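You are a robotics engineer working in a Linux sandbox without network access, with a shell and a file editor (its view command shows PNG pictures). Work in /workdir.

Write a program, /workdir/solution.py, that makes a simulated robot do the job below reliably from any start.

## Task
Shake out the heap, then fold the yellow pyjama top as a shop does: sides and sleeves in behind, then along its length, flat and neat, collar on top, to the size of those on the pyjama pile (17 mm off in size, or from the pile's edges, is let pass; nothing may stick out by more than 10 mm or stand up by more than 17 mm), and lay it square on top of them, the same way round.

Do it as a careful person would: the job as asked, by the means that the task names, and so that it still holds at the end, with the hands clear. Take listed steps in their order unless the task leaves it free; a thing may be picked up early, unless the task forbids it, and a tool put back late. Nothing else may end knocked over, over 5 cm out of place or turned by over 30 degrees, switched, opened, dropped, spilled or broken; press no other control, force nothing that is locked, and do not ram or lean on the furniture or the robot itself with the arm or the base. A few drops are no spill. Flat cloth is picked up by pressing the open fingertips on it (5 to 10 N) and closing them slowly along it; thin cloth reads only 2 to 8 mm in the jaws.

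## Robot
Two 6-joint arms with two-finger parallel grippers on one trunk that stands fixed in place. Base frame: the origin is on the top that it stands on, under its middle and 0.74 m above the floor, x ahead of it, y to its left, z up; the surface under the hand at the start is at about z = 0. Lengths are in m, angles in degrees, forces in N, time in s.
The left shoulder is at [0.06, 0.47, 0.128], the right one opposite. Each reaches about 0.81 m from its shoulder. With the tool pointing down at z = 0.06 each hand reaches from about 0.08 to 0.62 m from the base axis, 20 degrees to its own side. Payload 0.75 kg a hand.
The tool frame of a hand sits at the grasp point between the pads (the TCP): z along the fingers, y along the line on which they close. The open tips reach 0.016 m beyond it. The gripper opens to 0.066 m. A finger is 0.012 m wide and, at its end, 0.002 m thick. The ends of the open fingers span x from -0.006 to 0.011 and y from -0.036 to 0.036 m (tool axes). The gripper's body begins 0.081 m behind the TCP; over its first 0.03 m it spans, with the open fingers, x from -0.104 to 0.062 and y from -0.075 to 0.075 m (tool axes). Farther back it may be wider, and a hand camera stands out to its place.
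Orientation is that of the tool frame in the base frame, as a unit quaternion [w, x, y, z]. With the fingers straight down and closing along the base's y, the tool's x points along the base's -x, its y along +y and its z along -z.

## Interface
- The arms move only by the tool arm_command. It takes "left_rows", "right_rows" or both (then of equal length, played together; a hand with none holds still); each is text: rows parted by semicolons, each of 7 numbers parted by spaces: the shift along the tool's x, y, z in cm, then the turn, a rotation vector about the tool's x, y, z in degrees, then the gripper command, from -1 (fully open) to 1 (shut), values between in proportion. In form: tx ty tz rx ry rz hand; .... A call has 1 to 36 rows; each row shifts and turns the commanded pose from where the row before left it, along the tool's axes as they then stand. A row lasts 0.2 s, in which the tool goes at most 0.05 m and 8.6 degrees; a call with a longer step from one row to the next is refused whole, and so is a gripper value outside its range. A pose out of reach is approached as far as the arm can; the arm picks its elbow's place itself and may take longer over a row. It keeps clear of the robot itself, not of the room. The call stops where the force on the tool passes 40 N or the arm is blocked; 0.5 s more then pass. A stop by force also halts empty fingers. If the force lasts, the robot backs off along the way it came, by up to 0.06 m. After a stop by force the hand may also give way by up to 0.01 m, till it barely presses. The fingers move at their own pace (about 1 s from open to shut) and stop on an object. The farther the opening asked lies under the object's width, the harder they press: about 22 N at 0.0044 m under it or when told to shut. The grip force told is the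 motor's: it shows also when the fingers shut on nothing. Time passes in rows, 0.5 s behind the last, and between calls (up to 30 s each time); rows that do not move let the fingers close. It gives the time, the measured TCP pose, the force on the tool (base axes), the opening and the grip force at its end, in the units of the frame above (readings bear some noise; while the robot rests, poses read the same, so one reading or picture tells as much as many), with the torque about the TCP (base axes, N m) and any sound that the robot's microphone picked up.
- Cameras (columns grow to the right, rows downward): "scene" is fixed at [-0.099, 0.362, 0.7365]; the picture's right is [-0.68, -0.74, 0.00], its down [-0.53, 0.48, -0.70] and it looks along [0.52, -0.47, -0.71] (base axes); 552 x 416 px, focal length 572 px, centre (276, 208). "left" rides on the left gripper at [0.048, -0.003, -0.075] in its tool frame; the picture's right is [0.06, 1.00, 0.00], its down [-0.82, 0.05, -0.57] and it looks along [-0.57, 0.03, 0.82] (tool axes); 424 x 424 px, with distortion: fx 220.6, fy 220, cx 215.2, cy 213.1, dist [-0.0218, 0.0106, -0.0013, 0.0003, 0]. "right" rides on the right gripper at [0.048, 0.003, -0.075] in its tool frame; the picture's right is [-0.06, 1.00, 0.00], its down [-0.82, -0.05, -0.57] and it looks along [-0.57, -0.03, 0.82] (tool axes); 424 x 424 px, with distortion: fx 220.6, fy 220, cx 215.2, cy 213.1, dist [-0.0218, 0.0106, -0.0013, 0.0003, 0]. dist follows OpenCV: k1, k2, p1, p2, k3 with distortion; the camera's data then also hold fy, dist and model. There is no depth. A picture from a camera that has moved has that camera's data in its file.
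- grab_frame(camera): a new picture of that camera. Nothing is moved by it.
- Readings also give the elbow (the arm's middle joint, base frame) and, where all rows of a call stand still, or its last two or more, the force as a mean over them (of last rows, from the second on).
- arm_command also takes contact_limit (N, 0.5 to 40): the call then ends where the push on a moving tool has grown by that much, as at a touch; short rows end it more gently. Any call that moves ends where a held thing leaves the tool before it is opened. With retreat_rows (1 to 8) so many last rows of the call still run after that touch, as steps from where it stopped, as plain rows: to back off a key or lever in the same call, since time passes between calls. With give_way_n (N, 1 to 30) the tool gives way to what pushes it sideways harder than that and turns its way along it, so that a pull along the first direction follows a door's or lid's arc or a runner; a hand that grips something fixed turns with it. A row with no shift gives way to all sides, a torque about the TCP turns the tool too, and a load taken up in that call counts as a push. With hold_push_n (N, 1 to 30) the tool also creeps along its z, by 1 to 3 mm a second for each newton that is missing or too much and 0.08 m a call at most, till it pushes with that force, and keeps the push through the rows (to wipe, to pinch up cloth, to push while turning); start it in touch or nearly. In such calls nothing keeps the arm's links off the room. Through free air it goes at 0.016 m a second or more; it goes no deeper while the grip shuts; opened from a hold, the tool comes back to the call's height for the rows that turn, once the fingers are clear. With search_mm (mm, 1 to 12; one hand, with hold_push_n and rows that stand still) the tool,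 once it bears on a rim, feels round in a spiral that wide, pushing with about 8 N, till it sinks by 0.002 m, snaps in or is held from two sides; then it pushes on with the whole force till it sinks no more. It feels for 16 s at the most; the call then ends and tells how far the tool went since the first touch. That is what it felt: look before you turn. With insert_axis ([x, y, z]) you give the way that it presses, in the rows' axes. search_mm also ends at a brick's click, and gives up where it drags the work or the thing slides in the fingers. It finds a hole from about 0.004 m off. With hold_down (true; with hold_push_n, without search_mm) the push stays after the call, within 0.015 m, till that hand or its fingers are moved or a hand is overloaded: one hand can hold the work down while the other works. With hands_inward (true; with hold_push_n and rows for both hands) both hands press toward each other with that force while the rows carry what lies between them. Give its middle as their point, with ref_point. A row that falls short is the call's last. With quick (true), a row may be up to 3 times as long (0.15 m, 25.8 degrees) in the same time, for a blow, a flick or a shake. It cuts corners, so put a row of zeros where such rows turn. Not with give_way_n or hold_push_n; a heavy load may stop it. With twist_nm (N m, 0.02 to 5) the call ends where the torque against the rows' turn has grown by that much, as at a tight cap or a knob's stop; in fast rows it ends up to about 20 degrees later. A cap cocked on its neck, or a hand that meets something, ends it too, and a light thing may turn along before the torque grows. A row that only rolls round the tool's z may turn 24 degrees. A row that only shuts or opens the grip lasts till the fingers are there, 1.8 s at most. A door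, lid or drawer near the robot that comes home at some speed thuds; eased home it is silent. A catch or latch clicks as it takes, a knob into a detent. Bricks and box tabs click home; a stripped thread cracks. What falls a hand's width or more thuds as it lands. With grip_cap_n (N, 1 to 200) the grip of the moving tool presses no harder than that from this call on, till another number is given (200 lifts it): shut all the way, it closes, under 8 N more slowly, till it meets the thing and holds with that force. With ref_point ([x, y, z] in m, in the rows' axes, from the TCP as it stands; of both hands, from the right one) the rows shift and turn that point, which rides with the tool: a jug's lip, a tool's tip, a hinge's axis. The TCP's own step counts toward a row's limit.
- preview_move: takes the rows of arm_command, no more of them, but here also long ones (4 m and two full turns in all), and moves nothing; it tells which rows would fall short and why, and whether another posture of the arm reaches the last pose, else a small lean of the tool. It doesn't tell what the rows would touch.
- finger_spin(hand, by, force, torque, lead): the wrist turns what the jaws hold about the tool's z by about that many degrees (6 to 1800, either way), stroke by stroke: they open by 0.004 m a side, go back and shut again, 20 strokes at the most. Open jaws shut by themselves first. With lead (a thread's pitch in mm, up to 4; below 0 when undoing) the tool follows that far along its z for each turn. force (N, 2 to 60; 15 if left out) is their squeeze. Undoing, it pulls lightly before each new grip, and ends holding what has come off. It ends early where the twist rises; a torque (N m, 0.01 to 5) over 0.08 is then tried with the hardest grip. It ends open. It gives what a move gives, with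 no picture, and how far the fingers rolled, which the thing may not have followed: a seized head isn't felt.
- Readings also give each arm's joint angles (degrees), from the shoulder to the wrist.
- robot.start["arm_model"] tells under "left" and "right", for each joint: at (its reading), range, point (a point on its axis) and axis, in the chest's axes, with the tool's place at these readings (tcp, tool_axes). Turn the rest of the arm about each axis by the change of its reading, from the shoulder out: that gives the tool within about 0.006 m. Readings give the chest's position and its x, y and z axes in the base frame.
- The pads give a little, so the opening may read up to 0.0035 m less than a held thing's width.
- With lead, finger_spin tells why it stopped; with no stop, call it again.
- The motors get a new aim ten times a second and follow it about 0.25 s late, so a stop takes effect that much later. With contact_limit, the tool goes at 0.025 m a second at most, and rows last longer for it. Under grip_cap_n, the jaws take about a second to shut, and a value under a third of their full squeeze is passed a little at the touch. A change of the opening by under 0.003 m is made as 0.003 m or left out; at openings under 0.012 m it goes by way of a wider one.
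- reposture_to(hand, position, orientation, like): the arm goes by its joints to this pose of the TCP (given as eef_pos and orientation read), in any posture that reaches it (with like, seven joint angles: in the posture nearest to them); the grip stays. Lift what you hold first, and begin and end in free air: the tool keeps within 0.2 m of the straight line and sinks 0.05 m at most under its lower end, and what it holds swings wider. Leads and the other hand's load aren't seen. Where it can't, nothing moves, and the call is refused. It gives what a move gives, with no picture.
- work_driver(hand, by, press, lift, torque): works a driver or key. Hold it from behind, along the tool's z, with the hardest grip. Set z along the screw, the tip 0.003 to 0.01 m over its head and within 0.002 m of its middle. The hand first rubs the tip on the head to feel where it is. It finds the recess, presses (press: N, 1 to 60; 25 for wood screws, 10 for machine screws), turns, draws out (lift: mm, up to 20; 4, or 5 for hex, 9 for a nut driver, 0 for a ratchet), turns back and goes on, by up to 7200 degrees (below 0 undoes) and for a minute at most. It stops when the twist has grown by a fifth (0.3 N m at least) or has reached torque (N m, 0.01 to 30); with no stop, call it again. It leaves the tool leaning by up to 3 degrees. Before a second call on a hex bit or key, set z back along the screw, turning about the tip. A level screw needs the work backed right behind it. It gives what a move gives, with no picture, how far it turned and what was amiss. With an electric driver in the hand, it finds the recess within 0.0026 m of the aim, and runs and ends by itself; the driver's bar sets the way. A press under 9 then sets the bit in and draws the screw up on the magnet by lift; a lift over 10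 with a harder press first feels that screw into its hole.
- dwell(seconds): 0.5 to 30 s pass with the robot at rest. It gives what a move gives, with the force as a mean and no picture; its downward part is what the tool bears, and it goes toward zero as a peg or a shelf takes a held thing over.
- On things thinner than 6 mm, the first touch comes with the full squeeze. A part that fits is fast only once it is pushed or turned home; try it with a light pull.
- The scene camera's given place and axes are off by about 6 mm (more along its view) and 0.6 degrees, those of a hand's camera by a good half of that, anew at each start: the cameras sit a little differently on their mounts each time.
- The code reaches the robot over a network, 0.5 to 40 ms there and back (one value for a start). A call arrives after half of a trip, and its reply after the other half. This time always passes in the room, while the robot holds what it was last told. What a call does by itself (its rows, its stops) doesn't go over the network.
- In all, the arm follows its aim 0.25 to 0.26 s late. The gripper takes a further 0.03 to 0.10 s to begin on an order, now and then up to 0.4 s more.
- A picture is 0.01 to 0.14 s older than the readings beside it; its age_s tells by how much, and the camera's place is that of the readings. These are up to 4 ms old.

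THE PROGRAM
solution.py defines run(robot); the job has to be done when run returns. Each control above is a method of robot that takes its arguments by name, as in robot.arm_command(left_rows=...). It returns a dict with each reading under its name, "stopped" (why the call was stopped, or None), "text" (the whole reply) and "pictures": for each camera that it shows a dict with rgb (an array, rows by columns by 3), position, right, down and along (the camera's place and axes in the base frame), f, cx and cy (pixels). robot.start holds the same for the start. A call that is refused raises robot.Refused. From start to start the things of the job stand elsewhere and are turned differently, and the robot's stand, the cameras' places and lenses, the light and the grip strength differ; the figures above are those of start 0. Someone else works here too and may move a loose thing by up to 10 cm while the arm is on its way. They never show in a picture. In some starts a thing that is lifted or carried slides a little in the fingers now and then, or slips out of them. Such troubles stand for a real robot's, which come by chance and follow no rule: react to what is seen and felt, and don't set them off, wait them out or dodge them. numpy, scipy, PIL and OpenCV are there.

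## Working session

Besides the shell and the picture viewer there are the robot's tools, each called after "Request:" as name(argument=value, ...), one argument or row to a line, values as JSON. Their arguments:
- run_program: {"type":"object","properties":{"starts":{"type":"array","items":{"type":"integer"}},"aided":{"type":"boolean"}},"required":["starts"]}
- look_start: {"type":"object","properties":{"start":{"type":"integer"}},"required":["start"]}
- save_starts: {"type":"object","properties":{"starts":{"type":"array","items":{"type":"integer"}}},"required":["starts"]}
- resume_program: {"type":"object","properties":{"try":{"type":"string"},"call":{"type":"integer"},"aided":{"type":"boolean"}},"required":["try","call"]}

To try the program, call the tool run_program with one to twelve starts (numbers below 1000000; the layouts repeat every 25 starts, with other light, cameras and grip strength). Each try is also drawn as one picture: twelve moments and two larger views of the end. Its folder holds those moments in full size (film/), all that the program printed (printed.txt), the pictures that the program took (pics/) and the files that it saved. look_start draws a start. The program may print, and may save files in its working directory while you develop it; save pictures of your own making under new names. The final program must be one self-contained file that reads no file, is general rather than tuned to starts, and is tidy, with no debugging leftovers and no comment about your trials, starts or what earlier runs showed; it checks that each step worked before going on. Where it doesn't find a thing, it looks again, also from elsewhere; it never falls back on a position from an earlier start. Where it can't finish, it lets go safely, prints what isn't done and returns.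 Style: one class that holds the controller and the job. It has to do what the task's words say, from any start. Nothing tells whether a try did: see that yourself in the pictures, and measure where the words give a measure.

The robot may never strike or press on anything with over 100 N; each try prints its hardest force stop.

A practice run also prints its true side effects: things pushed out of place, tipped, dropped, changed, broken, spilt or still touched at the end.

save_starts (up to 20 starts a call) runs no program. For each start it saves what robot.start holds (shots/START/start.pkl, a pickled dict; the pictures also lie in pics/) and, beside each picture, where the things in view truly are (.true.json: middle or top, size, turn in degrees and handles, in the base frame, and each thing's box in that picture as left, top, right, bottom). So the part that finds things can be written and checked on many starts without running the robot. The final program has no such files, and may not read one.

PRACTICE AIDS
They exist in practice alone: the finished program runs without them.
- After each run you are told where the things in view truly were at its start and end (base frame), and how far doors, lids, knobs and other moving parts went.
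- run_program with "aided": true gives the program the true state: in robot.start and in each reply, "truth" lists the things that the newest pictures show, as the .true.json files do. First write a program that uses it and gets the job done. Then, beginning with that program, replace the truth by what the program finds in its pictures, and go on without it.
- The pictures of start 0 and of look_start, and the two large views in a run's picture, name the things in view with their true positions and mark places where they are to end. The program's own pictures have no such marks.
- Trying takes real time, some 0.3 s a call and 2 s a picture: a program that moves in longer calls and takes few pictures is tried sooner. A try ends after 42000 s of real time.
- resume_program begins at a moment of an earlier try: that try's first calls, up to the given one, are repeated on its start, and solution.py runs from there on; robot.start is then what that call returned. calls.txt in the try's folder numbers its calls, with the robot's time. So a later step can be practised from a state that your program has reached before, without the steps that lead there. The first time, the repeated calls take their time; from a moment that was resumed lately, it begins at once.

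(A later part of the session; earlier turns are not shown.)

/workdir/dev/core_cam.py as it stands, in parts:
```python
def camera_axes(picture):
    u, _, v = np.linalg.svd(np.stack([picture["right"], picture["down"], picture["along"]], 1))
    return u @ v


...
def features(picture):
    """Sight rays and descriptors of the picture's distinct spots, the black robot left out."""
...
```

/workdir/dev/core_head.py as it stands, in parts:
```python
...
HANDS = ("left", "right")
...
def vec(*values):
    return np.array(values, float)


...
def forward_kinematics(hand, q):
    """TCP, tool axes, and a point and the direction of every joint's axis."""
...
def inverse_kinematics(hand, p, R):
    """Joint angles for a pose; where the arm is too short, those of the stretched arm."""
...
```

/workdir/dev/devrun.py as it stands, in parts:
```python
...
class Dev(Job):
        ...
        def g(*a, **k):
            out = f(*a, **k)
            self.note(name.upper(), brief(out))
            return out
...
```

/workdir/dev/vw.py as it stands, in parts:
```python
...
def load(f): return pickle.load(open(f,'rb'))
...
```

```bash
cd /workdir/dev; python3 /tmp/gp2.py 030,031,032 | cut -d' ' -f1-4,9-
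```

```text
030 163 w182 hw169 depth 29 lifted 138 g 6.5 6.6 -> 6.1 6.3 (-25, 22) (0, 22) z 9 6 Fz 10 9 9] size 0 13 off -2  None
030 165 w187 hw176 depth 30 lifted 144 g 6.3 6.7 -> 5.9 6.1 (-25, 22) (0, 22) z 14 7 Fz 8 7  26 off -1 he pile's size
030 174 w182 hw163 depth 35 lifted 125 g 8.0 6.2 -> 7.6 5.9 (-25, 22) (0, 22) z 6 3 Fz 9 9  0] size -3 6 off 3  None
031 152 w184 hw172 depth 30 lifted 139 g 7.0 7.0 -> 6.5 6.5 (-25, 22) (0, 22) z 8 5 Fz 7 8 7] size -2 9 off -2  None
031 155 w172 hw155 depth 34 lifted 118 g 6.4 7.5 -> 5.7 6.8 (-25, 22) (0, 22) z 8 8 Fz 9 12  1] size -6 1 off 0  None
031 165 w178 hw166 depth 31 lifted 131 g 7.0 6.5 -> 6.7 5.9 (-25, 22) (0, 22) z 12 7 Fz 9 10 7] size 2 11 off -1  None
032 175 w177 hw166 depth 30 lifted 135 g 6.2 7.1 -> 5.0 6.6 (-25, 22) (-5, 22) z 8 12 Fz 10 9 3] size 0 10 off -8  None
032 176 w180 hw160 depth 35 lifted 124 g 7.0 7.3 -> 6.7 7.0 (-25, 22) (0, 22) z 11 9 Fz 8 8  10 off 14 re on the pile
032 178 w169 hw130 depth 39 lifted 106 g 7.4 8.6 -> 6.5 8.3 (-25, 22) (-5, 22) z 11 10 Fz 11 10  3] size 8 2 off -2  None
032 181 w183 hw163 depth 36 lifted 123 g 6.5 6.2 -> 6.2 4.6 (-25, 22) (0, 22) z 7 5 Fz 11 8  -4] size 1 3 off 5  None
032 182 w157 hw142 depth 30 lifted 110 g 5.4 7.6 -> 2.9 6.8 (-25, 22) (-25, 22) z 16 17 Fz 11 9  41 off -3 he pile's size
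032 182 w166 hw153 depth 31 lifted 119 g 6.1 6.8 -> 6.1 6.5 (-25, 22) (-20, 22) z 16 16 Fz 11 9 26 off -10 he pile's size
032 185 w182 hw161 depth 35 lifted 127 g 6.7 6.7 -> 6.2 6.2 (-25, 22) (0, 22) z 7 8 Fz 8 9 ] size -7 -1 off 10  None
032 189 w178 hw163 depth 32 lifted 130 g 6.7 6.5 -> 6.3 5.9 (-25, 22) (0, 22) z 7 6 Fz 8 8  0] size -3 7 off 3  None
032 195 w186 hw170 depth 32 lifted 137 g 6.6 7.8 -> 6.1 7.4 (-25, 22) (0, 22) z 8 8 Fz 10 9 1 10 off 0 re on the pile
032 199 w186 hw170 depth 33 lifted 136 g 1.7 8.1 -> 1.7 7.7 (-25, 22) (0, 22) z 7 6 Fz 7 9  not show: starting over.
030 150 w182 hw163 depth 33 lifted 130 g 7.0 7.2 -> 6.8 6.8 (-20, 22) (0, 22) z 8 12 Fz 8 10 -4] size -2 3 off 5  None
030 154 w186 hw169 depth 33 lifted 134 g 6.2 6.9 -> 5.5 6.4 (-20, 22) (0, 22) z 9 9 Fz 10 9  2] size -3 6 off 1  None
030 155 w176 hw157 depth 33 lifted 124 g 7.7 7.7 -> 7.0 7.5 (-20, 22) (0, 22) z 7 7 Fz 9 9 8] size 6 11 off -2  None
030 161 w190 hw180 depth 31 lifted 144 g 7.8 6.5 -> 6.9 6.1 (-20, 22) (0, 22) z 14 8 Fz 10 10  26 off 25 he pile's size
030 171 w183 hw173 depth 30 lifted 134 g 7.3 7.4 -> 6.6 7.1 (-20, 22) (0, 22) z 13 11 Fz 10 9 2 18 off 2 he pile's size
030 171 w184 hw162 depth 35 lifted 128 g 6.9 7.4 -> 6.5 6.8 (-20, 22) (0, 22) z 13 10 Fz 10 11 1 34 off 8 he pile's size
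030 174 w180 hw164 depth 32 lifted 132 g 5.2 6.8 -> 3.3 6.3 (-20, 22) (0, 22) z 6 5 Fz 8 11 how: shaking it out anew.
031 138 w167 hw158 depth 28 lifted 126 g 7.4 8.1 -> 6.8 7.1 (-20, 22) (0, 22) z 10 11 Fz 8 8 16 off -10 he pile's size
031 152 w177 hw174 depth 30 lifted 132 g 4.1 7.6 -> 3.8 6.7 (-20, 22) (0, 22) z 9 7 Fz 11 9 top's front does not show
031 158 w178 hw166 depth 35 lifted 123 g 6.7 7.6 -> 6.2 7.3 (-20, 22) (0, 22) z 7 7 Fz 8 9  5] size 2 3 off -3  None
031 161 w178 hw153 depth 37 lifted 119 g 7.8 7.1 -> 7.6 6.5 (-20, 22) (0, 22) z 14 8 Fz 8 9  4] size 1 16 off 4  None
031 171 w167 hw164 depth 28 lifted 123 g 6.6 7.8 -> 6.0 7.4 (-20, 22) (0, 22) z 12 10 Fz 10 10 , 0] size 5 7 off 3  None
032 187 w176 hw148 depth 37 lifted 116 g 8.3 7.0 -> 7.7 6.4 (-20, 22) (-25, 22) z 14 11 Fz 10 9 ] size -12 12 off 7  None
032 194 w185 hw174 depth 29 lifted 145 g 6.1 6.8 -> 3.0 4.9 (-20, 22) (0, 22) z 7 8 Fz 8 8  not show: starting over.
030 152 w179 hw150 depth 38 lifted 116 g 8.1 8.1 -> 7.3 7.3 (-15, 22) (0, 22) z 8 7 Fz 9 8 3] size -7 -4 off 1  None
030 158 w179 hw148 depth 40 lifted 113 g 7.0 7.3 -> 6.5 6.2 (-15, 22) (0, 22) z 7 6 Fz 9 8  0] size -4 3 off 1  None
030 161 w188 hw160 depth 37 lifted 130 g 8.2 7.1 -> 7.3 6.5 (-15, 22) (0, 22) z 14 7 Fz 10 10 6082 #2232] PRINT BUG cap
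030 167 w188 hw172 depth 32 lifted 139 g 7.6 6.4 -> 6.8 5.2 (-15, 22) (0, 22) z 8 4 Fz 8 9 0 14 off 0 he pile's size
030 171 w183 hw166 depth 33 lifted 129 g 6.9 8.3 -> 5.2 7.6 (-15, 22) (0, 22) z 12 10 Fz 10 9  30 off -3 he pile's size
030 173 w182 hw159 depth 35 lifted 127 g 6.5 7.6 -> 6.1 7.2 (-15, 22) (0, 22) z 6 9 Fz 10 10  17 off -3 he pile's size
030 173 w185 hw159 depth 36 lifted 129 g 3.6 6.5 -> 3.2 6.1 (-15, 22) (0, 22) z 8 7 Fz 7 9  12 off -6 he pile's size
030 173 w186 hw164 depth 34 lifted 135 g 6.5 7.2 -> 4.0 6.8 (-15, 22) (0, 22) z 6 9 Fz 8 10  17 off -6 he pile's size
031 146 w178 hw156 depth 34 lifted 124 g 6.7 8.1 -> 6.4 7.5 (-15, 22) (0, 22) z 10 8 Fz 9 9 , 4] size 0 7 off 0  None
031 147 w171 hw158 depth 31 lifted 127 g 6.3 6.7 -> 5.9 6.3 (-15, 22) (0, 22) z 6 4 Fz 9 8 9 -2 off 7 he pile's size
031 155 w176 hw165 depth 30 lifted 128 g 6.6 5.7 -> 5.9 5.5 (-15, 22) (0, 22) z 6 6 Fz 8 9  -3 off -4 he pile's size
031 173 w175 hw156 depth 33 lifted 123 g 6.8 7.9 -> 6.1 7.6 (-15, 22) (0, 22) z 8 11 Fz 8 9  7] size 7 8 off -3  None
032 194 w178 hw160 depth 33 lifted 127 g 6.8 6.5 -> 6.1 6.1 (-15, 22) (-20, 22) z 6 8 Fz 8 8 8] size -7 -1 off 7  None
032 199 w179 hw169 depth 34 lifted 125 g 7.5 7.1 -> 7.0 6.7 (-15, 22) (-25, 22) z 7 6 Fz 7 9  6] size 2 8 off -2  None
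030 155 w171 hw128 depth 45 lifted 97 g 7.9 6.8 -> 6.8 6.4 (-13, 25) (-5, 29) z 6 4 Fz 7 10 8 2 off 18 he pile's size
031 134 w166 hw131 depth 41 lifted 102 g 7.3 6.1 -> 6.7 5.3 (-13, 25) (-6, 28) z 5 8 Fz 9 8 5 1 off 27 he pile's size
031 142 w182 hw159 depth 36 lifted 126 g 6.3 7.7 -> 5.3 7.0 (-10, 22) (0, 22) z 11 9 Fz 9 11  not show: starting over.
031 158 w179 hw156 depth 36 lifted 119 g 7.3 6.7 -> 7.0 6.2 (-10, 22) (-3, 25) z 7 6 Fz 9 9 4] size -8 -1 off 3  None
032 175 w172 hw152 depth 34 lifted 117 g 6.7 6.2 -> 6.3 5.5 (-10, 22) (-25, 22) z 8 12 Fz 10 9 5 -2 off 5 he pile's size
032 176 w170 hw152 depth 35 lifted 110 g 7.8 7.6 -> 7.0 7.3 (-10, 22) (-25, 22) z 12 11 Fz 9 8  7 off -14 re on the pile
032 191 w172 hw158 depth 31 lifted 126 g 7.2 7.2 -> 6.8 6.8 (-10, 22) (-25, 22) z 11 7 Fz 9 9 3] size -9 2 off -2  None
```

```bash
cd /workdir/dev; cat > zz.py <<'EOF'
"""zz.py runs: tip heights at pinches against outcomes"""
import sys,glob,re,numpy as np,pickle
num=lambda l,k:float(re.search(r"'%s': (-?[0-9.]+)"%k,l).group(1))
def tips(line): return {h:(np.array(x.split(),float),float(g)) for h,x,g in re.findall(r' ([lr]) \[([^\]]*)\] e\[[^\]]*\] F\[[^\]]*\] g([0-9.]+)',line)}
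rows=[]
for run in sys.argv[1].split(','):
  for d in sorted(glob.glob(f'/workdir/runs/{run}_start*')):
    L=open(d+'/log.txt').read().split('\n'); row=None; top=None; prev=''
    pile=[l for l in L if 'FIND_PILE {' in l][0]
    for i,l in enumerate(L):
        if 'SEE_TOP {' in l: top=l
        if 'KEEP' in l and ' sides ' in l and top:
            row=dict(id=run+' '+d.split('start')[1],w=num(top,'width'),L=num(top,'length'),z={},pw=num(pile,'width'),pl=num(pile,'length')); rows.append(row); top=None
        if not row: continue
        if 'PINCH' in l and 'o' not in row:
            st,h=l.split('PINCH ')[1].split()[:2]; row['z'].setdefault((st,h[0]),[]).append(tips(L[i-1])[h[0]][0][2])
        if 'KEEP' in l and ' strip ' in l and 'sw' not in row and 'SQUARE_END {' in L[i+1]: row['sw']=num(L[i+1],'width'); row['sl']=num(L[i+1],'length')
        if 'SEE_PACK {' in l and 'hem_width' in l: row['kw']=num(l,'width'); row['kl']=num(l,'length'); row['hw']=num(l,'hem_width')
        if 'OVERHANGS' in l: prev=l+L[i+1]
        if 'FAULT_OF' in l and 'o' not in row: row['o']=np.array([float(x) for x in re.findall(r'-?[0-9]+\.[0-9]*',prev.split('OVERHANGS')[1])])
        if 'PRINT' in l and 'o' not in row and ('over.' in l or 'anew' in l): row['o']=None
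rows=[r for r in rows if r.get('o') is not None]
X=[]
for r in rows:
    z=[1e3*np.mean(r['z'].get((s,h),[np.nan])) for s in ('fold_point','fold_length','lay_on_pile','draw_out') for h in 'lr']
    o=1e3*r['o']; X.append(z+[1e3*r[k] for k in ('pw','pl','w','L','sw','sl','kw','kl','hw')]+[o[0]+o[1],o[2]+o[3],(o[2]-o[3])/2])
X=np.array(X); names='fpl fpr fll flr lyl lyr drl drr pw pl w L sw sl kw kl hw LEN WID OFF'.split()
print('       ',' '.join('%4s'%n for n in names))
for k in np.argsort(X[:,:4].mean(1)): print(rows[k]['id'],' '.join('%4.0f'%x for x in X[k]))
ok=~np.isnan(X).any(1)
for t in (-3,-2,-1): print(names[t],'   ',' '.join('%4.1f'%c for c in np.corrcoef(X[ok].T)[t]))
pickle.dump((names,X,[r['id'] for r in rows]),open('/tmp/zz.pkl','wb'))
EOF
python3 zz.py 029,030,031,032
```

```text
Traceback (most recent call last):
  File "/workdir/dev/zz.py", line 16, in <module>
    st,h=l.split('PINCH ')[1].split()[:2]; row['z'].setdefault((st,h[0]),[]).append(tips(L[i-1])[h[0]][0][2])
         ~~~~~~~~~~~~~~~~~^^^
IndexError: list index out of range
```

```bash
cd /workdir/dev; cat core_cam.py
```

```text
def camera_axes(picture):
    u, _, v = np.linalg.svd(np.stack([picture["right"], picture["down"], picture["along"]], 1))
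    return u @ v


def lens(picture):
    K = np.array([[picture["f"], 0, picture["cx"]], [0, picture.get("fy", picture["f"]), picture["cy"]], [0, 0, 1]], float)
    return K, np.asarray(picture.get("dist", np.zeros(5)), float)


def sight_rays(picture, pixels):
    """Unit directions, in the camera's axes, of pixels."""
    flat = cv2.undistortPoints(np.asarray(pixels, float).reshape(-1, 1, 2), *lens(picture)).reshape(-1, 2)
    rays = np.c_[flat, np.ones(len(flat))]
    return rays / np.linalg.norm(rays, axis=1, keepdims=True)


def finger_mask(picture):
    """The pixels that the open fingers hide in a hand camera's picture."""
    mask = np.zeros(picture["rgb"].shape[:2], np.uint8)
    if "dist" in picture:
        cv2.fillPoly(mask, [np.array([(160, 150), (0, 188), (0, 424), (80, 424), (165, 195)]),
                            np.array([(278, 150), (424, 188), (424, 424), (345, 424), (275, 195)])], 1)
    return mask


def features(picture):
    """Sight rays and descriptors of the picture's distinct spots, the black robot left out."""
    rgb = picture["rgb"]
    value = cv2.GaussianBlur(rgb.max(2), (0, 0), 2)
    hidden = cv2.dilate((value < 0.42 * np.median(value)).astype(np.uint8), np.ones((7, 7), np.uint8)) | finger_mask(picture)
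    spots, described = cv2.SIFT_create(700, contrastThreshold=0.012).detectAndCompute(
        cv2.cvtColor(rgb, cv2.COLOR_RGB2GRAY), 255 * (1 - hidden))
    if len(spots) < 2:
        return np.zeros((0, 3)), np.zeros((0, 128), np.float32)
    return sight_rays(picture, [s.pt for s in spots]), np.sqrt(described / (described.sum(1, keepdims=True) + 1e-9))


def corrected_camera(picture, errors):
    """Place and axes of a camera, given the errors of its mount and of its arm's joint readings."""
    position, axes = np.asarray(picture["position"], float), picture["axes"]
    mount_turn = cv2.Rodrigues(errors[6:9])[0]
    if picture["camera"] == "scene":
        return position + errors[9:], mount_turn @ axes
    p, R = forward_kinematics(picture["camera"], picture["joints"])[:2]
    q, S = forward_kinematics(picture["camera"], picture["joints"] + np.degrees(errors[:6]))[:2]
    return q + S @ (R.T @ (position - p) + errors[9:]), S @ mount_turn @ R.T @ axes


def calibrate(pictures):
    """Errors of joints and mounts that make the sight rays to matching spots meet; and the rays that do, per camera."""
    found = [features(picture) for picture in pictures]
    matcher, pairs = cv2.BFMatcher(), []
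    for i, (rays_i, described_i) in enumerate(found):
        for j, (rays_j, described_j) in enumerate(found[:i]):
            if min(len(rays_i), len(rays_j)) < 2 or np.linalg.norm(pictures[i]["position"] - pictures[j]["position"]) < 0.02:
                continue
            good = [m for m, second in matcher.knnMatch(described_i, described_j, k=2) if m.distance < 0.78 * second.distance]
            if len(good) >= 6:
                pairs += [(i, j, *rays_i[m.queryIdx], *rays_j[m.trainIdx]) for m in good]
    if not pairs:
        raise RuntimeError("the cameras show nothing to take their bearings from")
    pairs = np.array(pairs)
    first, second = pairs[:, 0].astype(int), pairs[:, 1].astype(int)
    cameras = HANDS + ("scene",)
    owner = np.array([cameras.index(picture["camera"]) for picture in pictures])
    arm_spread = [0.02, 0.01, 0.01] + [0.06] * 3 + [0.005] * 3 + [0.003] * 3
    spread = np.array(arm_spread * 2 + [1e-6] * 6 + [0.008] * 3 + [0.006] * 3)

    def misses(x):
        placed = [corrected_camera(picture, x.reshape(3, 12)[k]) for picture, k in zip(pictures, owner)]
        positions, axes = np.array([c[0] for c in placed]), np.array([c[1] for c in placed])
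        a = np.einsum("nij,nj->ni", axes[first], pairs[:, 2:5])
        b = np.einsum("nij,nj->ni", axes[second], pairs[:, 5:8])
        base = positions[first] - positions[second]
        normal_a, normal_b = np.cross(base, a), np.cross(base, b)
        return (a * normal_b).sum(1) / np.sqrt((normal_a ** 2).sum(1) + (normal_b ** 2).sum(1) + 1e-12)

    x = np.zeros(len(spread))
    for scale in [0.06] * 3 + [0.03] * 3 + [0.012] * 3 + [0.006] * 3 + [0.003] * 5:
        miss = misses(x)
        weight = 0.3 / scale ** 2 / (1 + (miss / scale) ** 2) ** 2
        slopes = np.stack([(misses(x + 1e-6 * step) - miss) / 1e-6 for step in np.eye(len(x))], 1)
        x -= np.linalg.solve(slopes.T @ (slopes * weight[:, None]) + np.diag(spread ** -2.0),
                             slopes.T @ (weight * miss) + x / spread ** 2)
    meet = np.abs(misses(x)) < 0.004
    support = {camera: int(np.sum(meet & ((owner[first] == k) | (owner[second] == k)))) for k, camera in enumerate(cameras)}
    return dict(zip(cameras, x.reshape(3, 12))), support
```

```bash
cd /workdir/dev; sed -i "s/if 'PINCH' in l and 'o' not in row/if '] PINCH ' in l and 'o' not in row/" zz.py; python3 zz.py 029,030,031,032
```

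```text
         fpl  fpr  fll  flr  lyl  lyr  drl  drr   pw   pl    w    L   sw   sl   kw   kl   hw  LEN  WID  OFF
029 147    0   -3    2    2    4    2   51   44  183  222  321  437  165  424  182  231  164   -6    5    6
031 147    2   -2    3    4    6    4   53   46  184  223  320  437  159  426  171  242  158  -19   -2    7
030 174    0    1    2    5    6    3   54   48  188  226  320  436  166  435  182  243  163   -2    6    3
031 152    1    2    2    7    8    5   57   50  187  227  330  437  176  435  184  247  172   -2    9   -3
032 189    1    2    2    8    7    6   56   50  187  227  327  440  165  432  178  246  163   -3    7    4
029 143    1    2    3    8    6    6   54   49  187  226  324  436  165  433  177  244  164   -4    5   -2
032 199    2    2    3    8    7    6   56   50  188  226  323  433  168  430  179  247  169    2    8   -2
029 143    2    2    3    8    5    5   54   50  187  226  324  440  166  429  178  243  163   -4    5   -2
030 152    1    2    4    9    8    7   56   50  187  227  326  442  165  434  179  249  150   -7   -4    1
032 185    2    2    4    9    7    8   52   50  186  225  326  443  165  432  182  240  161   -7   -1   11
032 181    2    4    4   10    7    5   53   51  187  226  327  442  167  434  183  247  163    1    4    6
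031 158    3    2    5    9    7    7   56   50  187  225  318  436  168  436  178  243  166    1    3   -4
030 167    5    1    8    6    8    4   59   51  188  228  321  437  179  429  188  253  172  -30   14   -0
029 131    2    2    4   11    7    6   56   50  189  226  328  438  160  438  175  244  152   -7    5  -11
031 158    3    2    6    9    7    6   56   51  187  225  324  439  163  437  179  242  156   -8   -0    3
030 155    4    3    6   11    7    7   54   52  188  229  315  438  165  436  176  245  157    6   11   -3
031 155    4    3    7   10    6    6   55   50  188  227  316  439  164  434  176  251  165   19   -4   -5
029 144    2    5    5   12    6    8   55   51  187  226  326  439  160  436  175  237  146    5    5   -2
032 195    4    5    5   11    8    8   53   53  187  227  325  441  176  435  186  249  170  -10   10    0
029 135    4    4    6   11    8   10   56   51  187  227  324  424  168  433  178  245  160   -4   14   -4
030 155    4    3    7   11    6    4   54   48  188  229  318  443  150  439  171  238  128   18    2   18
031 155    4    3    6   12    8    8   57   51  188  227  318  441  162  436  172  241  155   -5    1   -1
030 173    3    5    6   11    6    9   54   52  187  226  318  445  174  438  186  243  164    5   17   -6
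030 173    4    5    5   12    6    9   53   53  187  226  315  425  168  433  182  241  159    9   17   -3
029 141    4    5    6   11    8    7   58   52  187  229  325  442  163  440  175  244  155   -8   10   -4
032 194    3    5    6   12    6    8   56   50  186  226  321  429  161  432  178  249  160   -7   -1    7
030 158    4    4    6   12    7    6   56   51  188  227  320  441  165  443  179  237  148   -5    3    2
031 173    4    4    6   12    8   11   54   53  187  227  318  433  164  435  175  250  156    7    8   -3
030 173    4    5    5   12    8    7   52   50  187  226  316  432  168  434  185  248  159  -13   13   -6
029 137    5    4    7   11    8    7   60   51  189  231  325  434  178  438  189  248  173    9   17  -17
030 163    5    4    8   11    9    6   59   52  188  227  323  433  174  435  182  246  169    0   13   -3
029 137    5    4    8   12   10    8   60   52  189  231  325  437  169  439  180  249  162    6   13    1
031 165    6    3   10   10   12    7   61   51  190  232  325  440  173  441  178  249  166    2   12   -2
031 134    5    6    7   12    5    8   52   49  187  227  307  426  148  437  166  232  131   25    1   27
032 191    6    4    9   12   11    7   60   52  189  229  319  436  162  435  172  251  158   -9    2   -2
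030 154    5    6    7   14    9    9   57   55  190  230  326  442  171  435  186  247  169   -3    6    1
032 175    5    6    8   13    8   12   57   53  188  227  319  437  171  432  177  253  166    0   10   -8
032 175    5    6    8   14    8   12   57   54  188  227  324  435  163  437  172  250  152  -15   -2    5
030 150    6    7    8   13    8   12   57   53  187  227  328  442  170  435  182  241  163   -2    2    5
029 126    6    5    9   14   10    9  nan  nan  189  229  323  437  166  438  178  248  150  -18    9   -6
029 134    5    6   10   14    7   11   53   54  187  227  316  440  149  437  166  239  130   -6   -5   -0
029 138    8    5   10   13   11    8   62   53  189  229  320  435  175  438  184  242  171  -23   22    2
030 165    8    4   12   12   14    7   65   50  189  231  319  428  179  439  187  252  176   14   25   -1
032 176    7    5   11   13   12   11   60   52  189  229  318  431  160  431  170  253  152   -5    7  -15
032 178    6    6   12   13   11   10   57   55  189  231  314  430  155  437  169  255  130    8    2   -2
029 138    8    6   11   13   11    9   63   49  189  229  318  438  172  436  186  248  162   -2   14   -1
032 176    7    6   11   13   11    9   58   54  189  229  324  435  169  431  180  243  160   -6   10   14
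031 138    6    7   10   15   10   11   62   54  190  229  318  443  162  445  167  249  158    6   16  -10
031 146    8    6   13   14   10    8   58   52  191  232  318  438  169  441  178  250  156    0    6   -0
032 187   10    5   16   12   14   11   67   55  192  233  318  443  167  446  176  251  148  -12   12    7
030 161   11    5   15   12   14    8   56   49  192  232  318  432  185  435  190  256  180   16   26   25
031 161   10    6   15   14   14    8   66   52  191  231  322  438  170  439  178  244  153    2   15    4
030 171   10    8   13   16   13   11  nan  nan  190  231  318  441  178  440  183  263  173   -1   18    2
030 171   10    8   14   16   13   10   15   53  190  231  310  428  177  434  184  257  162    1   34    8
030 171   10    8   15   16   12   10  nan  nan  190  231  311  433  178  443  183  261  166   -3   30   -3
031 171   10    8   16   15   12   10   63   54  191  230  310  440  165  439  167  247  164    4    6    4
032 182   10   12   15   22   16   16   67   57  192  233  319  434  163  442  166  257  153   -4   26  -10
032 182   10   12   16   22   16   17   64   59  192  233  311  452  150  448  157  252  142  -17   41   -4
LEN      0.1  0.1  0.1  0.1 -0.1 -0.0 -0.1 -0.1  0.1  0.2 -0.3 -0.3 -0.0  0.1 -0.0 -0.1 -0.1  1.0 -0.0  0.2
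WID      0.6  0.5  0.5  0.5  0.7  0.4 -0.0  0.4  0.6  0.6 -0.3 -0.1  0.4  0.4  0.1  0.4  0.3 -0.0  1.0 -0.1
OFF      0.1 -0.1  0.1 -0.1 -0.1 -0.2 -0.2 -0.3 -0.1 -0.0 -0.2 -0.1 -0.1 -0.1  0.1 -0.3 -0.2  0.2 -0.1  1.0
```

```bash
cd /workdir/runs; for r in 029 030 031 032; do echo $r $(ls ${r}_*/pics/* 2>/dev/null | wc -l); done; ls 032_start182/pics | head -70 | paste -sd' '; cat 032_start182/pics/$(ls 032_start182/pics | grep json | grep -v true | sed -n 5p); head -12 032_start182/calls.txt | cut -c1-200
```

```text
029 0
030 0
031 7052
032 8346
000_left.json 000_left.png 000_right.json 000_right.png 000_scene.json 000_scene.png 003_left.json 003_left.png 006_left.json 006_left.png 008_left.json 008_left.png 010_left.json 010_left.png 013_left.json 013_left.png 015_left.json 015_left.png 017_left.json 017_left.png 019_left.json 019_left.png 022_left.json 022_left.png 024_left.json 024_left.png 026_left.json 026_left.png 028_left.json 028_left.png 031_left.json 031_left.png 032_scene.json 032_scene.png 036_right.json 036_right.png 038_right.json 038_right.png 040_right.json 040_right.png 043_right.json 043_right.png 045_right.json 045_right.png 047_right.json 047_right.png 050_right.json 050_right.png 052_right.json 052_right.png 054_right.json 054_right.png 057_right.json 057_right.png 059_right.json 059_right.png 061_right.json 061_right.png 064_right.json 064_right.png 065_scene.json 065_scene.png 068_right.json 068_right.png 070_right.json 070_right.png 072_right.json 072_right.png 074_right.json 074_right.png
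{"position": [0.1999, 0.3514, 0.3668], "right": [-0.4755, 0.5649, -0.6744], "down": [0.6279, 0.7549, 0.1896], "along": [0.6161, -0.3333, -0.7136], "f": 220.6, "cx": 215.2, "cy": 213.1, "fy": 220.0, "dist": [-0.0218, 0.0106, -0.0013, 0.0003, 0], "model": "radial", "age_s": 0.115}1 2.3 s arm_command
2 4.5 s arm_command
3 4.5 s grab_frame
4 5.6 s arm_command
5 5.7 s grab_frame
6 7.8 s arm_command
7 7.8 s grab_frame
8 9.6 s arm_command
9 9.6 s grab_frame
10 10.7 s arm_command
11 10.7 s grab_frame
12 12.3 s arm_command
```

```bash
cd /workdir/dev; cat ba3.py | head -60; cat mv.py | head -30
```

```text
import sys, glob; sys.path.insert(0,'/workdir/dev')
from vw import *
exec(open('/workdir/dev/lib0.py').read())
def Rc(pic):
    M=np.stack([pic['right'],pic['down'],pic['along']],1); U,_,V=np.linalg.svd(M); return U@V
def chain(h,q):
    """joint points and axes for readings q (6)"""
    sg=-1 if h=='left' else 1
    head=sg*q[0]; Rz=rotz(head); ay=Rz@A(0,1,0); a=np.radians(q[1]+KINK); f=np.radians(q[1]+q[2])
    el=SH[h]+UPPER*Rz@A(np.sin(a),0,np.cos(a)); fd=Rz@A(np.sin(f),0,np.cos(f)); w=el+FORE*fd
    R=tool(head,180-q[1]-q[2])@Rot.from_euler('ZYZ',[sg*q[3],q[4],sg*q[5]],degrees=True).as_matrix()
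    a6=tool(head,180-q[1]-q[2])@rotz(sg*q[3])@A(0,1,0)
    return np.array([SH[h],SH[h],el,w,w,w]),np.array([A(0,0,1),ay,ay,fd,a6,R[:,2]]),w+WRIST*R[:,2],R
s=sys.argv[1]; mode=sys.argv[2]
D,M=pickle.load(open(f'/tmp/M{s}.pkl','rb')); n=len(D)
I=np.concatenate([[m[0]]*len(m[2]) for m in M]); J=np.concatenate([[m[1]]*len(m[2]) for m in M]); a=np.vstack([m[2] for m in M]); b=np.vstack([m[3] for m in M])
a/=np.linalg.norm(a,axis=1)[:,None]; b/=np.linalg.norm(b,axis=1)[:,None]
R0=np.array([Rc(d['pic']) for d in D]); P0=np.array([d['pic']['position'] for d in D])
K=6+6+5; NP=2*K+6; free='f' in mode
B=np.zeros((n,6,NP+(3*n if free else 0))); G=[]
for i,d in enumerate(D):
    h=d['cam']
    if h=='scene': B[i,:,2*K:NP]=np.eye(6); G.append(None); continue
    o=0 if h=='left' else K
    q=np.array(d['read'][h+'_joint angles'])[[0,1,3,4,5,6]]; pts,ax,tcp,R=chain(h,q)
    assert np.linalg.norm(tcp-d['read'][h+'_eef_pos'])<0.003
    tw=np.c_[ax,np.cross(ax,P0[i]-pts)].T
    B[i,:,o:o+6]=tw; B[i,:3,o+6:o+9]=R; B[i,3:,o+9:o+12]=R
    masses=[(1,0.8,(pts[1]+pts[2])/2),(2,0.7,(pts[2]+pts[3])/2),(5,0.7,pts[3]+0.08*R[:,2]-0.01*R[:,0])]
    tau=[sum(m*np.cross(c-pts[j],A(0,0,-9.81))@ax[j] for k,m,c in masses if k>=j) for j in range(6)]
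    for j in range(1,5): B[i,:,o+11+j]=tw[:,j]*tau[j]
    G.append((R,q,tau))
    if free: B[i,:3,NP+3*i:NP+3*i+3]=R
def epi(p):
    x=B@p; R=Rot.from_rotvec(x[:,:3]).as_matrix()@R0; P=P0+x[:,3:]
    da=np.einsum('nij,nj->ni',R[I],a); db=np.einsum('nij,nj->ni',R[J],b); t=P[I]-P[J]
    n1=np.cross(t,db); n2=np.cross(t,da)
    return (da*n1).sum(1)/np.sqrt((n1*n1).sum(1)+(n2*n2).sum(1))
c=0.02 if 'g' in mode else 1e-6
one=[0.02]*3+[0.06]*3+[0.005]*3+[0.003]*3+[c*0.3,c*0.3,c*2,c*2,1e-6]
sig=np.array(one+one+[0.008]*3+[0.006]*3+([0.01]*(3*n) if free else []))
x=np.zeros(len(sig))
for sc in [0.05]*3+[0.02]*3+[0.01]*3+[0.005]*4+[0.003]*6:
    e=epi(x); w=1/(1+(e/sc)**2)**2/sc**2*0.3
    Jm=np.zeros((len(e),len(x)))
    for k in range(len(x)):
        y=x.copy(); y[k]+=1e-6; Jm[:,k]=(epi(y)-e)/1e-6
    H=Jm.T@(Jm*w[:,None])+np.diag(1/sig**2); x-=np.linalg.solve(H,Jm.T@(w*e)+x/sig**2)
np.set_printoptions(precision=2,suppress=True,linewidth=200)
e=epi(x); print(s,mode,'inl',np.mean(abs(e)<0.005).round(3),'med',(np.median(abs(e))*220).round(3))
for o in (0,K): print('  q',np.degrees(x[o:o+6]),'mount',np.degrees(x[o+6:o+9]),x[o+9:o+12]*1000,'compl',np.degrees(x[o+12:o+16]))
if free:
    Z=np.degrees(x[NP:].reshape(n,3)); print('  free rms',Z[:16].std(0),Z[16:32].std(0))
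"""mv.py run tags [starts] [cols] [up]: mosaics of surveys"""
exec(open('/workdir/dev/tl.py').read())
def load_keep(f):
    d=vw.load(f)
    for p in d['pics']: place(p,d['errors'])
    return d
def mos(f,box=(0.04,0.64,-0.28,0.36),up=1.4,h=0.004,mark=True):
    h={"laid":0.06,"final":0.06,"pile":0.04,"pack":0.02,"strip":0.012}.get(os.path.basename(f)[5:-4],h)
    d=load_keep(f); im=mosaic([p for p in d['pics'] if p['camera']!='scene'],h,up,box,power=5); t=d['truth']
    im=vw.grid(im,*box,CELL/up,0.1)
    if t and mark:
        for p,c in zip(t['own_corners']+[t['neck']],[(255,0,0),(255,0,255),(0,0,255),(0,255,255),(0,255,0)]): cv2.circle(im,px(p,box,up),3,c,1)
    cv2.putText(im,f.split('/')[-2].split('start')[1]+' '+os.path.basename(f)[:-4]+(' z%.3f'%t['top_z'] if t else ''),(40,14),0,0.5,(255,255,255),1)
    return im
def files(run,tags,starts=None):
    ds=sorted(glob.glob(f'/workdir/runs/{run}_start*'),key=lambda d:int(d.split('start')[1]))
    return [f for d in ds if not starts or d.split('start')[1] in starts for f in sorted(glob.glob(d+'/k*.pkl')) if os.path.basename(f)[5:-4] in tags]
if __name__=='__main__':
    a=sys.argv; starts=a[3].split(',') if len(a)>3 and a[3]!='all' else None
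    box=eval(a[6]) if len(a)>6 else (0.04,0.64,-0.28,0.36)
    vw.sheet([mos(f,box,up=float(a[5]) if len(a)>5 else 1.4) for f in files(a[1],a[2].split(','),starts)],int(a[4]) if len(a)>4 else 4,'/workdir/pics/v.png')
```

```bash
cd /workdir/dev; mkdir -p /tmp/cal; cat > cc.py <<'EOF'
"""cc.py dirs: cache calibration matches"""
import sys,glob,json,pickle,os
from PIL import Image
for f in ('core_head','core_cam'): exec(open(f'/workdir/dev/old/{f}_032.py').read())
for dd in sys.argv[1:]:
    d=pickle.load(open(sorted(glob.glob(dd+'/k*_top.pkl'))[0],'rb')); mount={}
    for p in d['pics']:
        P,R=forward_kinematics(p['camera'],p['joints'])[:2]; mount.setdefault(p['camera'],[]).append((R.T@(p['position']-P),R.T@p['axes']))
    mount={h:(np.mean([m[0] for m in v],0),Rotation.from_matrix([m[1] for m in v]).mean().as_matrix()) for h,v in mount.items()}
    pics=[]
    for f in sorted([f for f in glob.glob(dd+'/pics/0[0-6]?_*.json') if 'true' not in f and '/000_' not in f])[:28]:
        p=json.load(open(f)); p['camera']=f.split('_')[-1][:-5]; p['rgb']=np.array(Image.open(f[:-4]+'png').convert('RGB')); p['position']=vec(*p['position']); p['axes']=camera_axes(p)
        if p['camera'] in HANDS:
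            t,M=mount[p['camera']]; R=p['axes']@M.T; p['joints']=inverse_kinematics(p['camera'],p['position']-R@t,R)
        pics.append(p)
    found=[features(p) for p in pics]; matcher,pairs=cv2.BFMatcher(),[]
    for i,(rays_i,described_i) in enumerate(found):
        for j,(rays_j,described_j) in enumerate(found[:i]):
            if min(len(rays_i),len(rays_j))<2 or np.linalg.norm(pics[i]["position"]-pics[j]["position"])<0.02: continue
            good=[m for m,second in matcher.knnMatch(described_i,described_j,k=2) if m.distance<0.78*second.distance]
            if len(good)>=6: pairs+=[(i,j,*rays_i[m.queryIdx],*rays_j[m.trainIdx]) for m in good]
    pickle.dump(dict(pics=pics,pairs=np.array(pairs),errors=d['errors']),open('/tmp/cal/'+os.path.basename(dd)+'.pkl','wb'))
    print(dd,''.join(p['camera'][0] for p in pics),len(pairs))
EOF
(python3 cc.py /workdir/runs/031_* & python3 cc.py /workdir/runs/032_*; wait)
```

```text
/workdir/runs/031_start134 lllllllllllllsrrrrrrrrrrrrrs 9897
/workdir/runs/031_start138 lllllllllllllsrrrrrrrrrrrrrs 6768
/workdir/runs/031_start142 lllllllllllllsrrrrrrrrrrrrrs 7592
/workdir/runs/031_start146 lllllllllllllsrrrrrrrrrrrrrs 8917
/workdir/runs/031_start147 lllllllllllllsrrrrrrrrrrrrrs 8734
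/workdir/runs/031_start152 lllllllllllllsrrrrrrrrrrrrrs 6999
/workdir/runs/031_start155 lllllllllllllsrrrrrrrrrrrrrs 8406
/workdir/runs/031_start158 lllllllllllllsrrrrrrrrrrrrrs 10464
/workdir/runs/031_start161 lllllllllllllsrrrrrrrrrrrrrs 10097
/workdir/runs/031_start165 lllllllllllllsrrrrrrrrrrrrrs 7407
/workdir/runs/031_start171 lllllllllllllsrrrrrrrrrrrrrs 8698
/workdir/runs/031_start173 lllllllllllllsrrrrrrrrrrrrrs 7140
/workdir/runs/032_start175 lllllllllllllsrrrrrrrrrrrrrs 8246
/workdir/runs/032_start176 lllllllllllllsrrrrrrrrrrrrrs 9175
/workdir/runs/032_start178 lllllllllllllsrrrrrrrrrrrrrs 9442
/workdir/runs/032_start181 lllllllllllllsrrrrrrrrrrrrrs 10131
/workdir/runs/032_start182 lllllllllllllsrrrrrrrrrrrrrs 8377
/workdir/runs/032_start185 lllllllllllllsrrrrrrrrrrrrrs 9808
/workdir/runs/032_start187 lllllllllllllsrrrrrrrrrrrrrs 9947
/workdir/runs/032_start189 lllllllllllllsrrrrrrrrrrrrrs 9339
/workdir/runs/032_start191 lllllllllllllsrrrrrrrrrrrrrs 9338
/workdir/runs/032_start194 lllllllllllllsrrrrrrrrrrrrrs 7543
/workdir/runs/032_start195 lllllllllllllsrrrrrrrrrrrrrs 10285
/workdir/runs/032_start199 lllllllllllllsrrrrrrrrrrrrrs 9515
```

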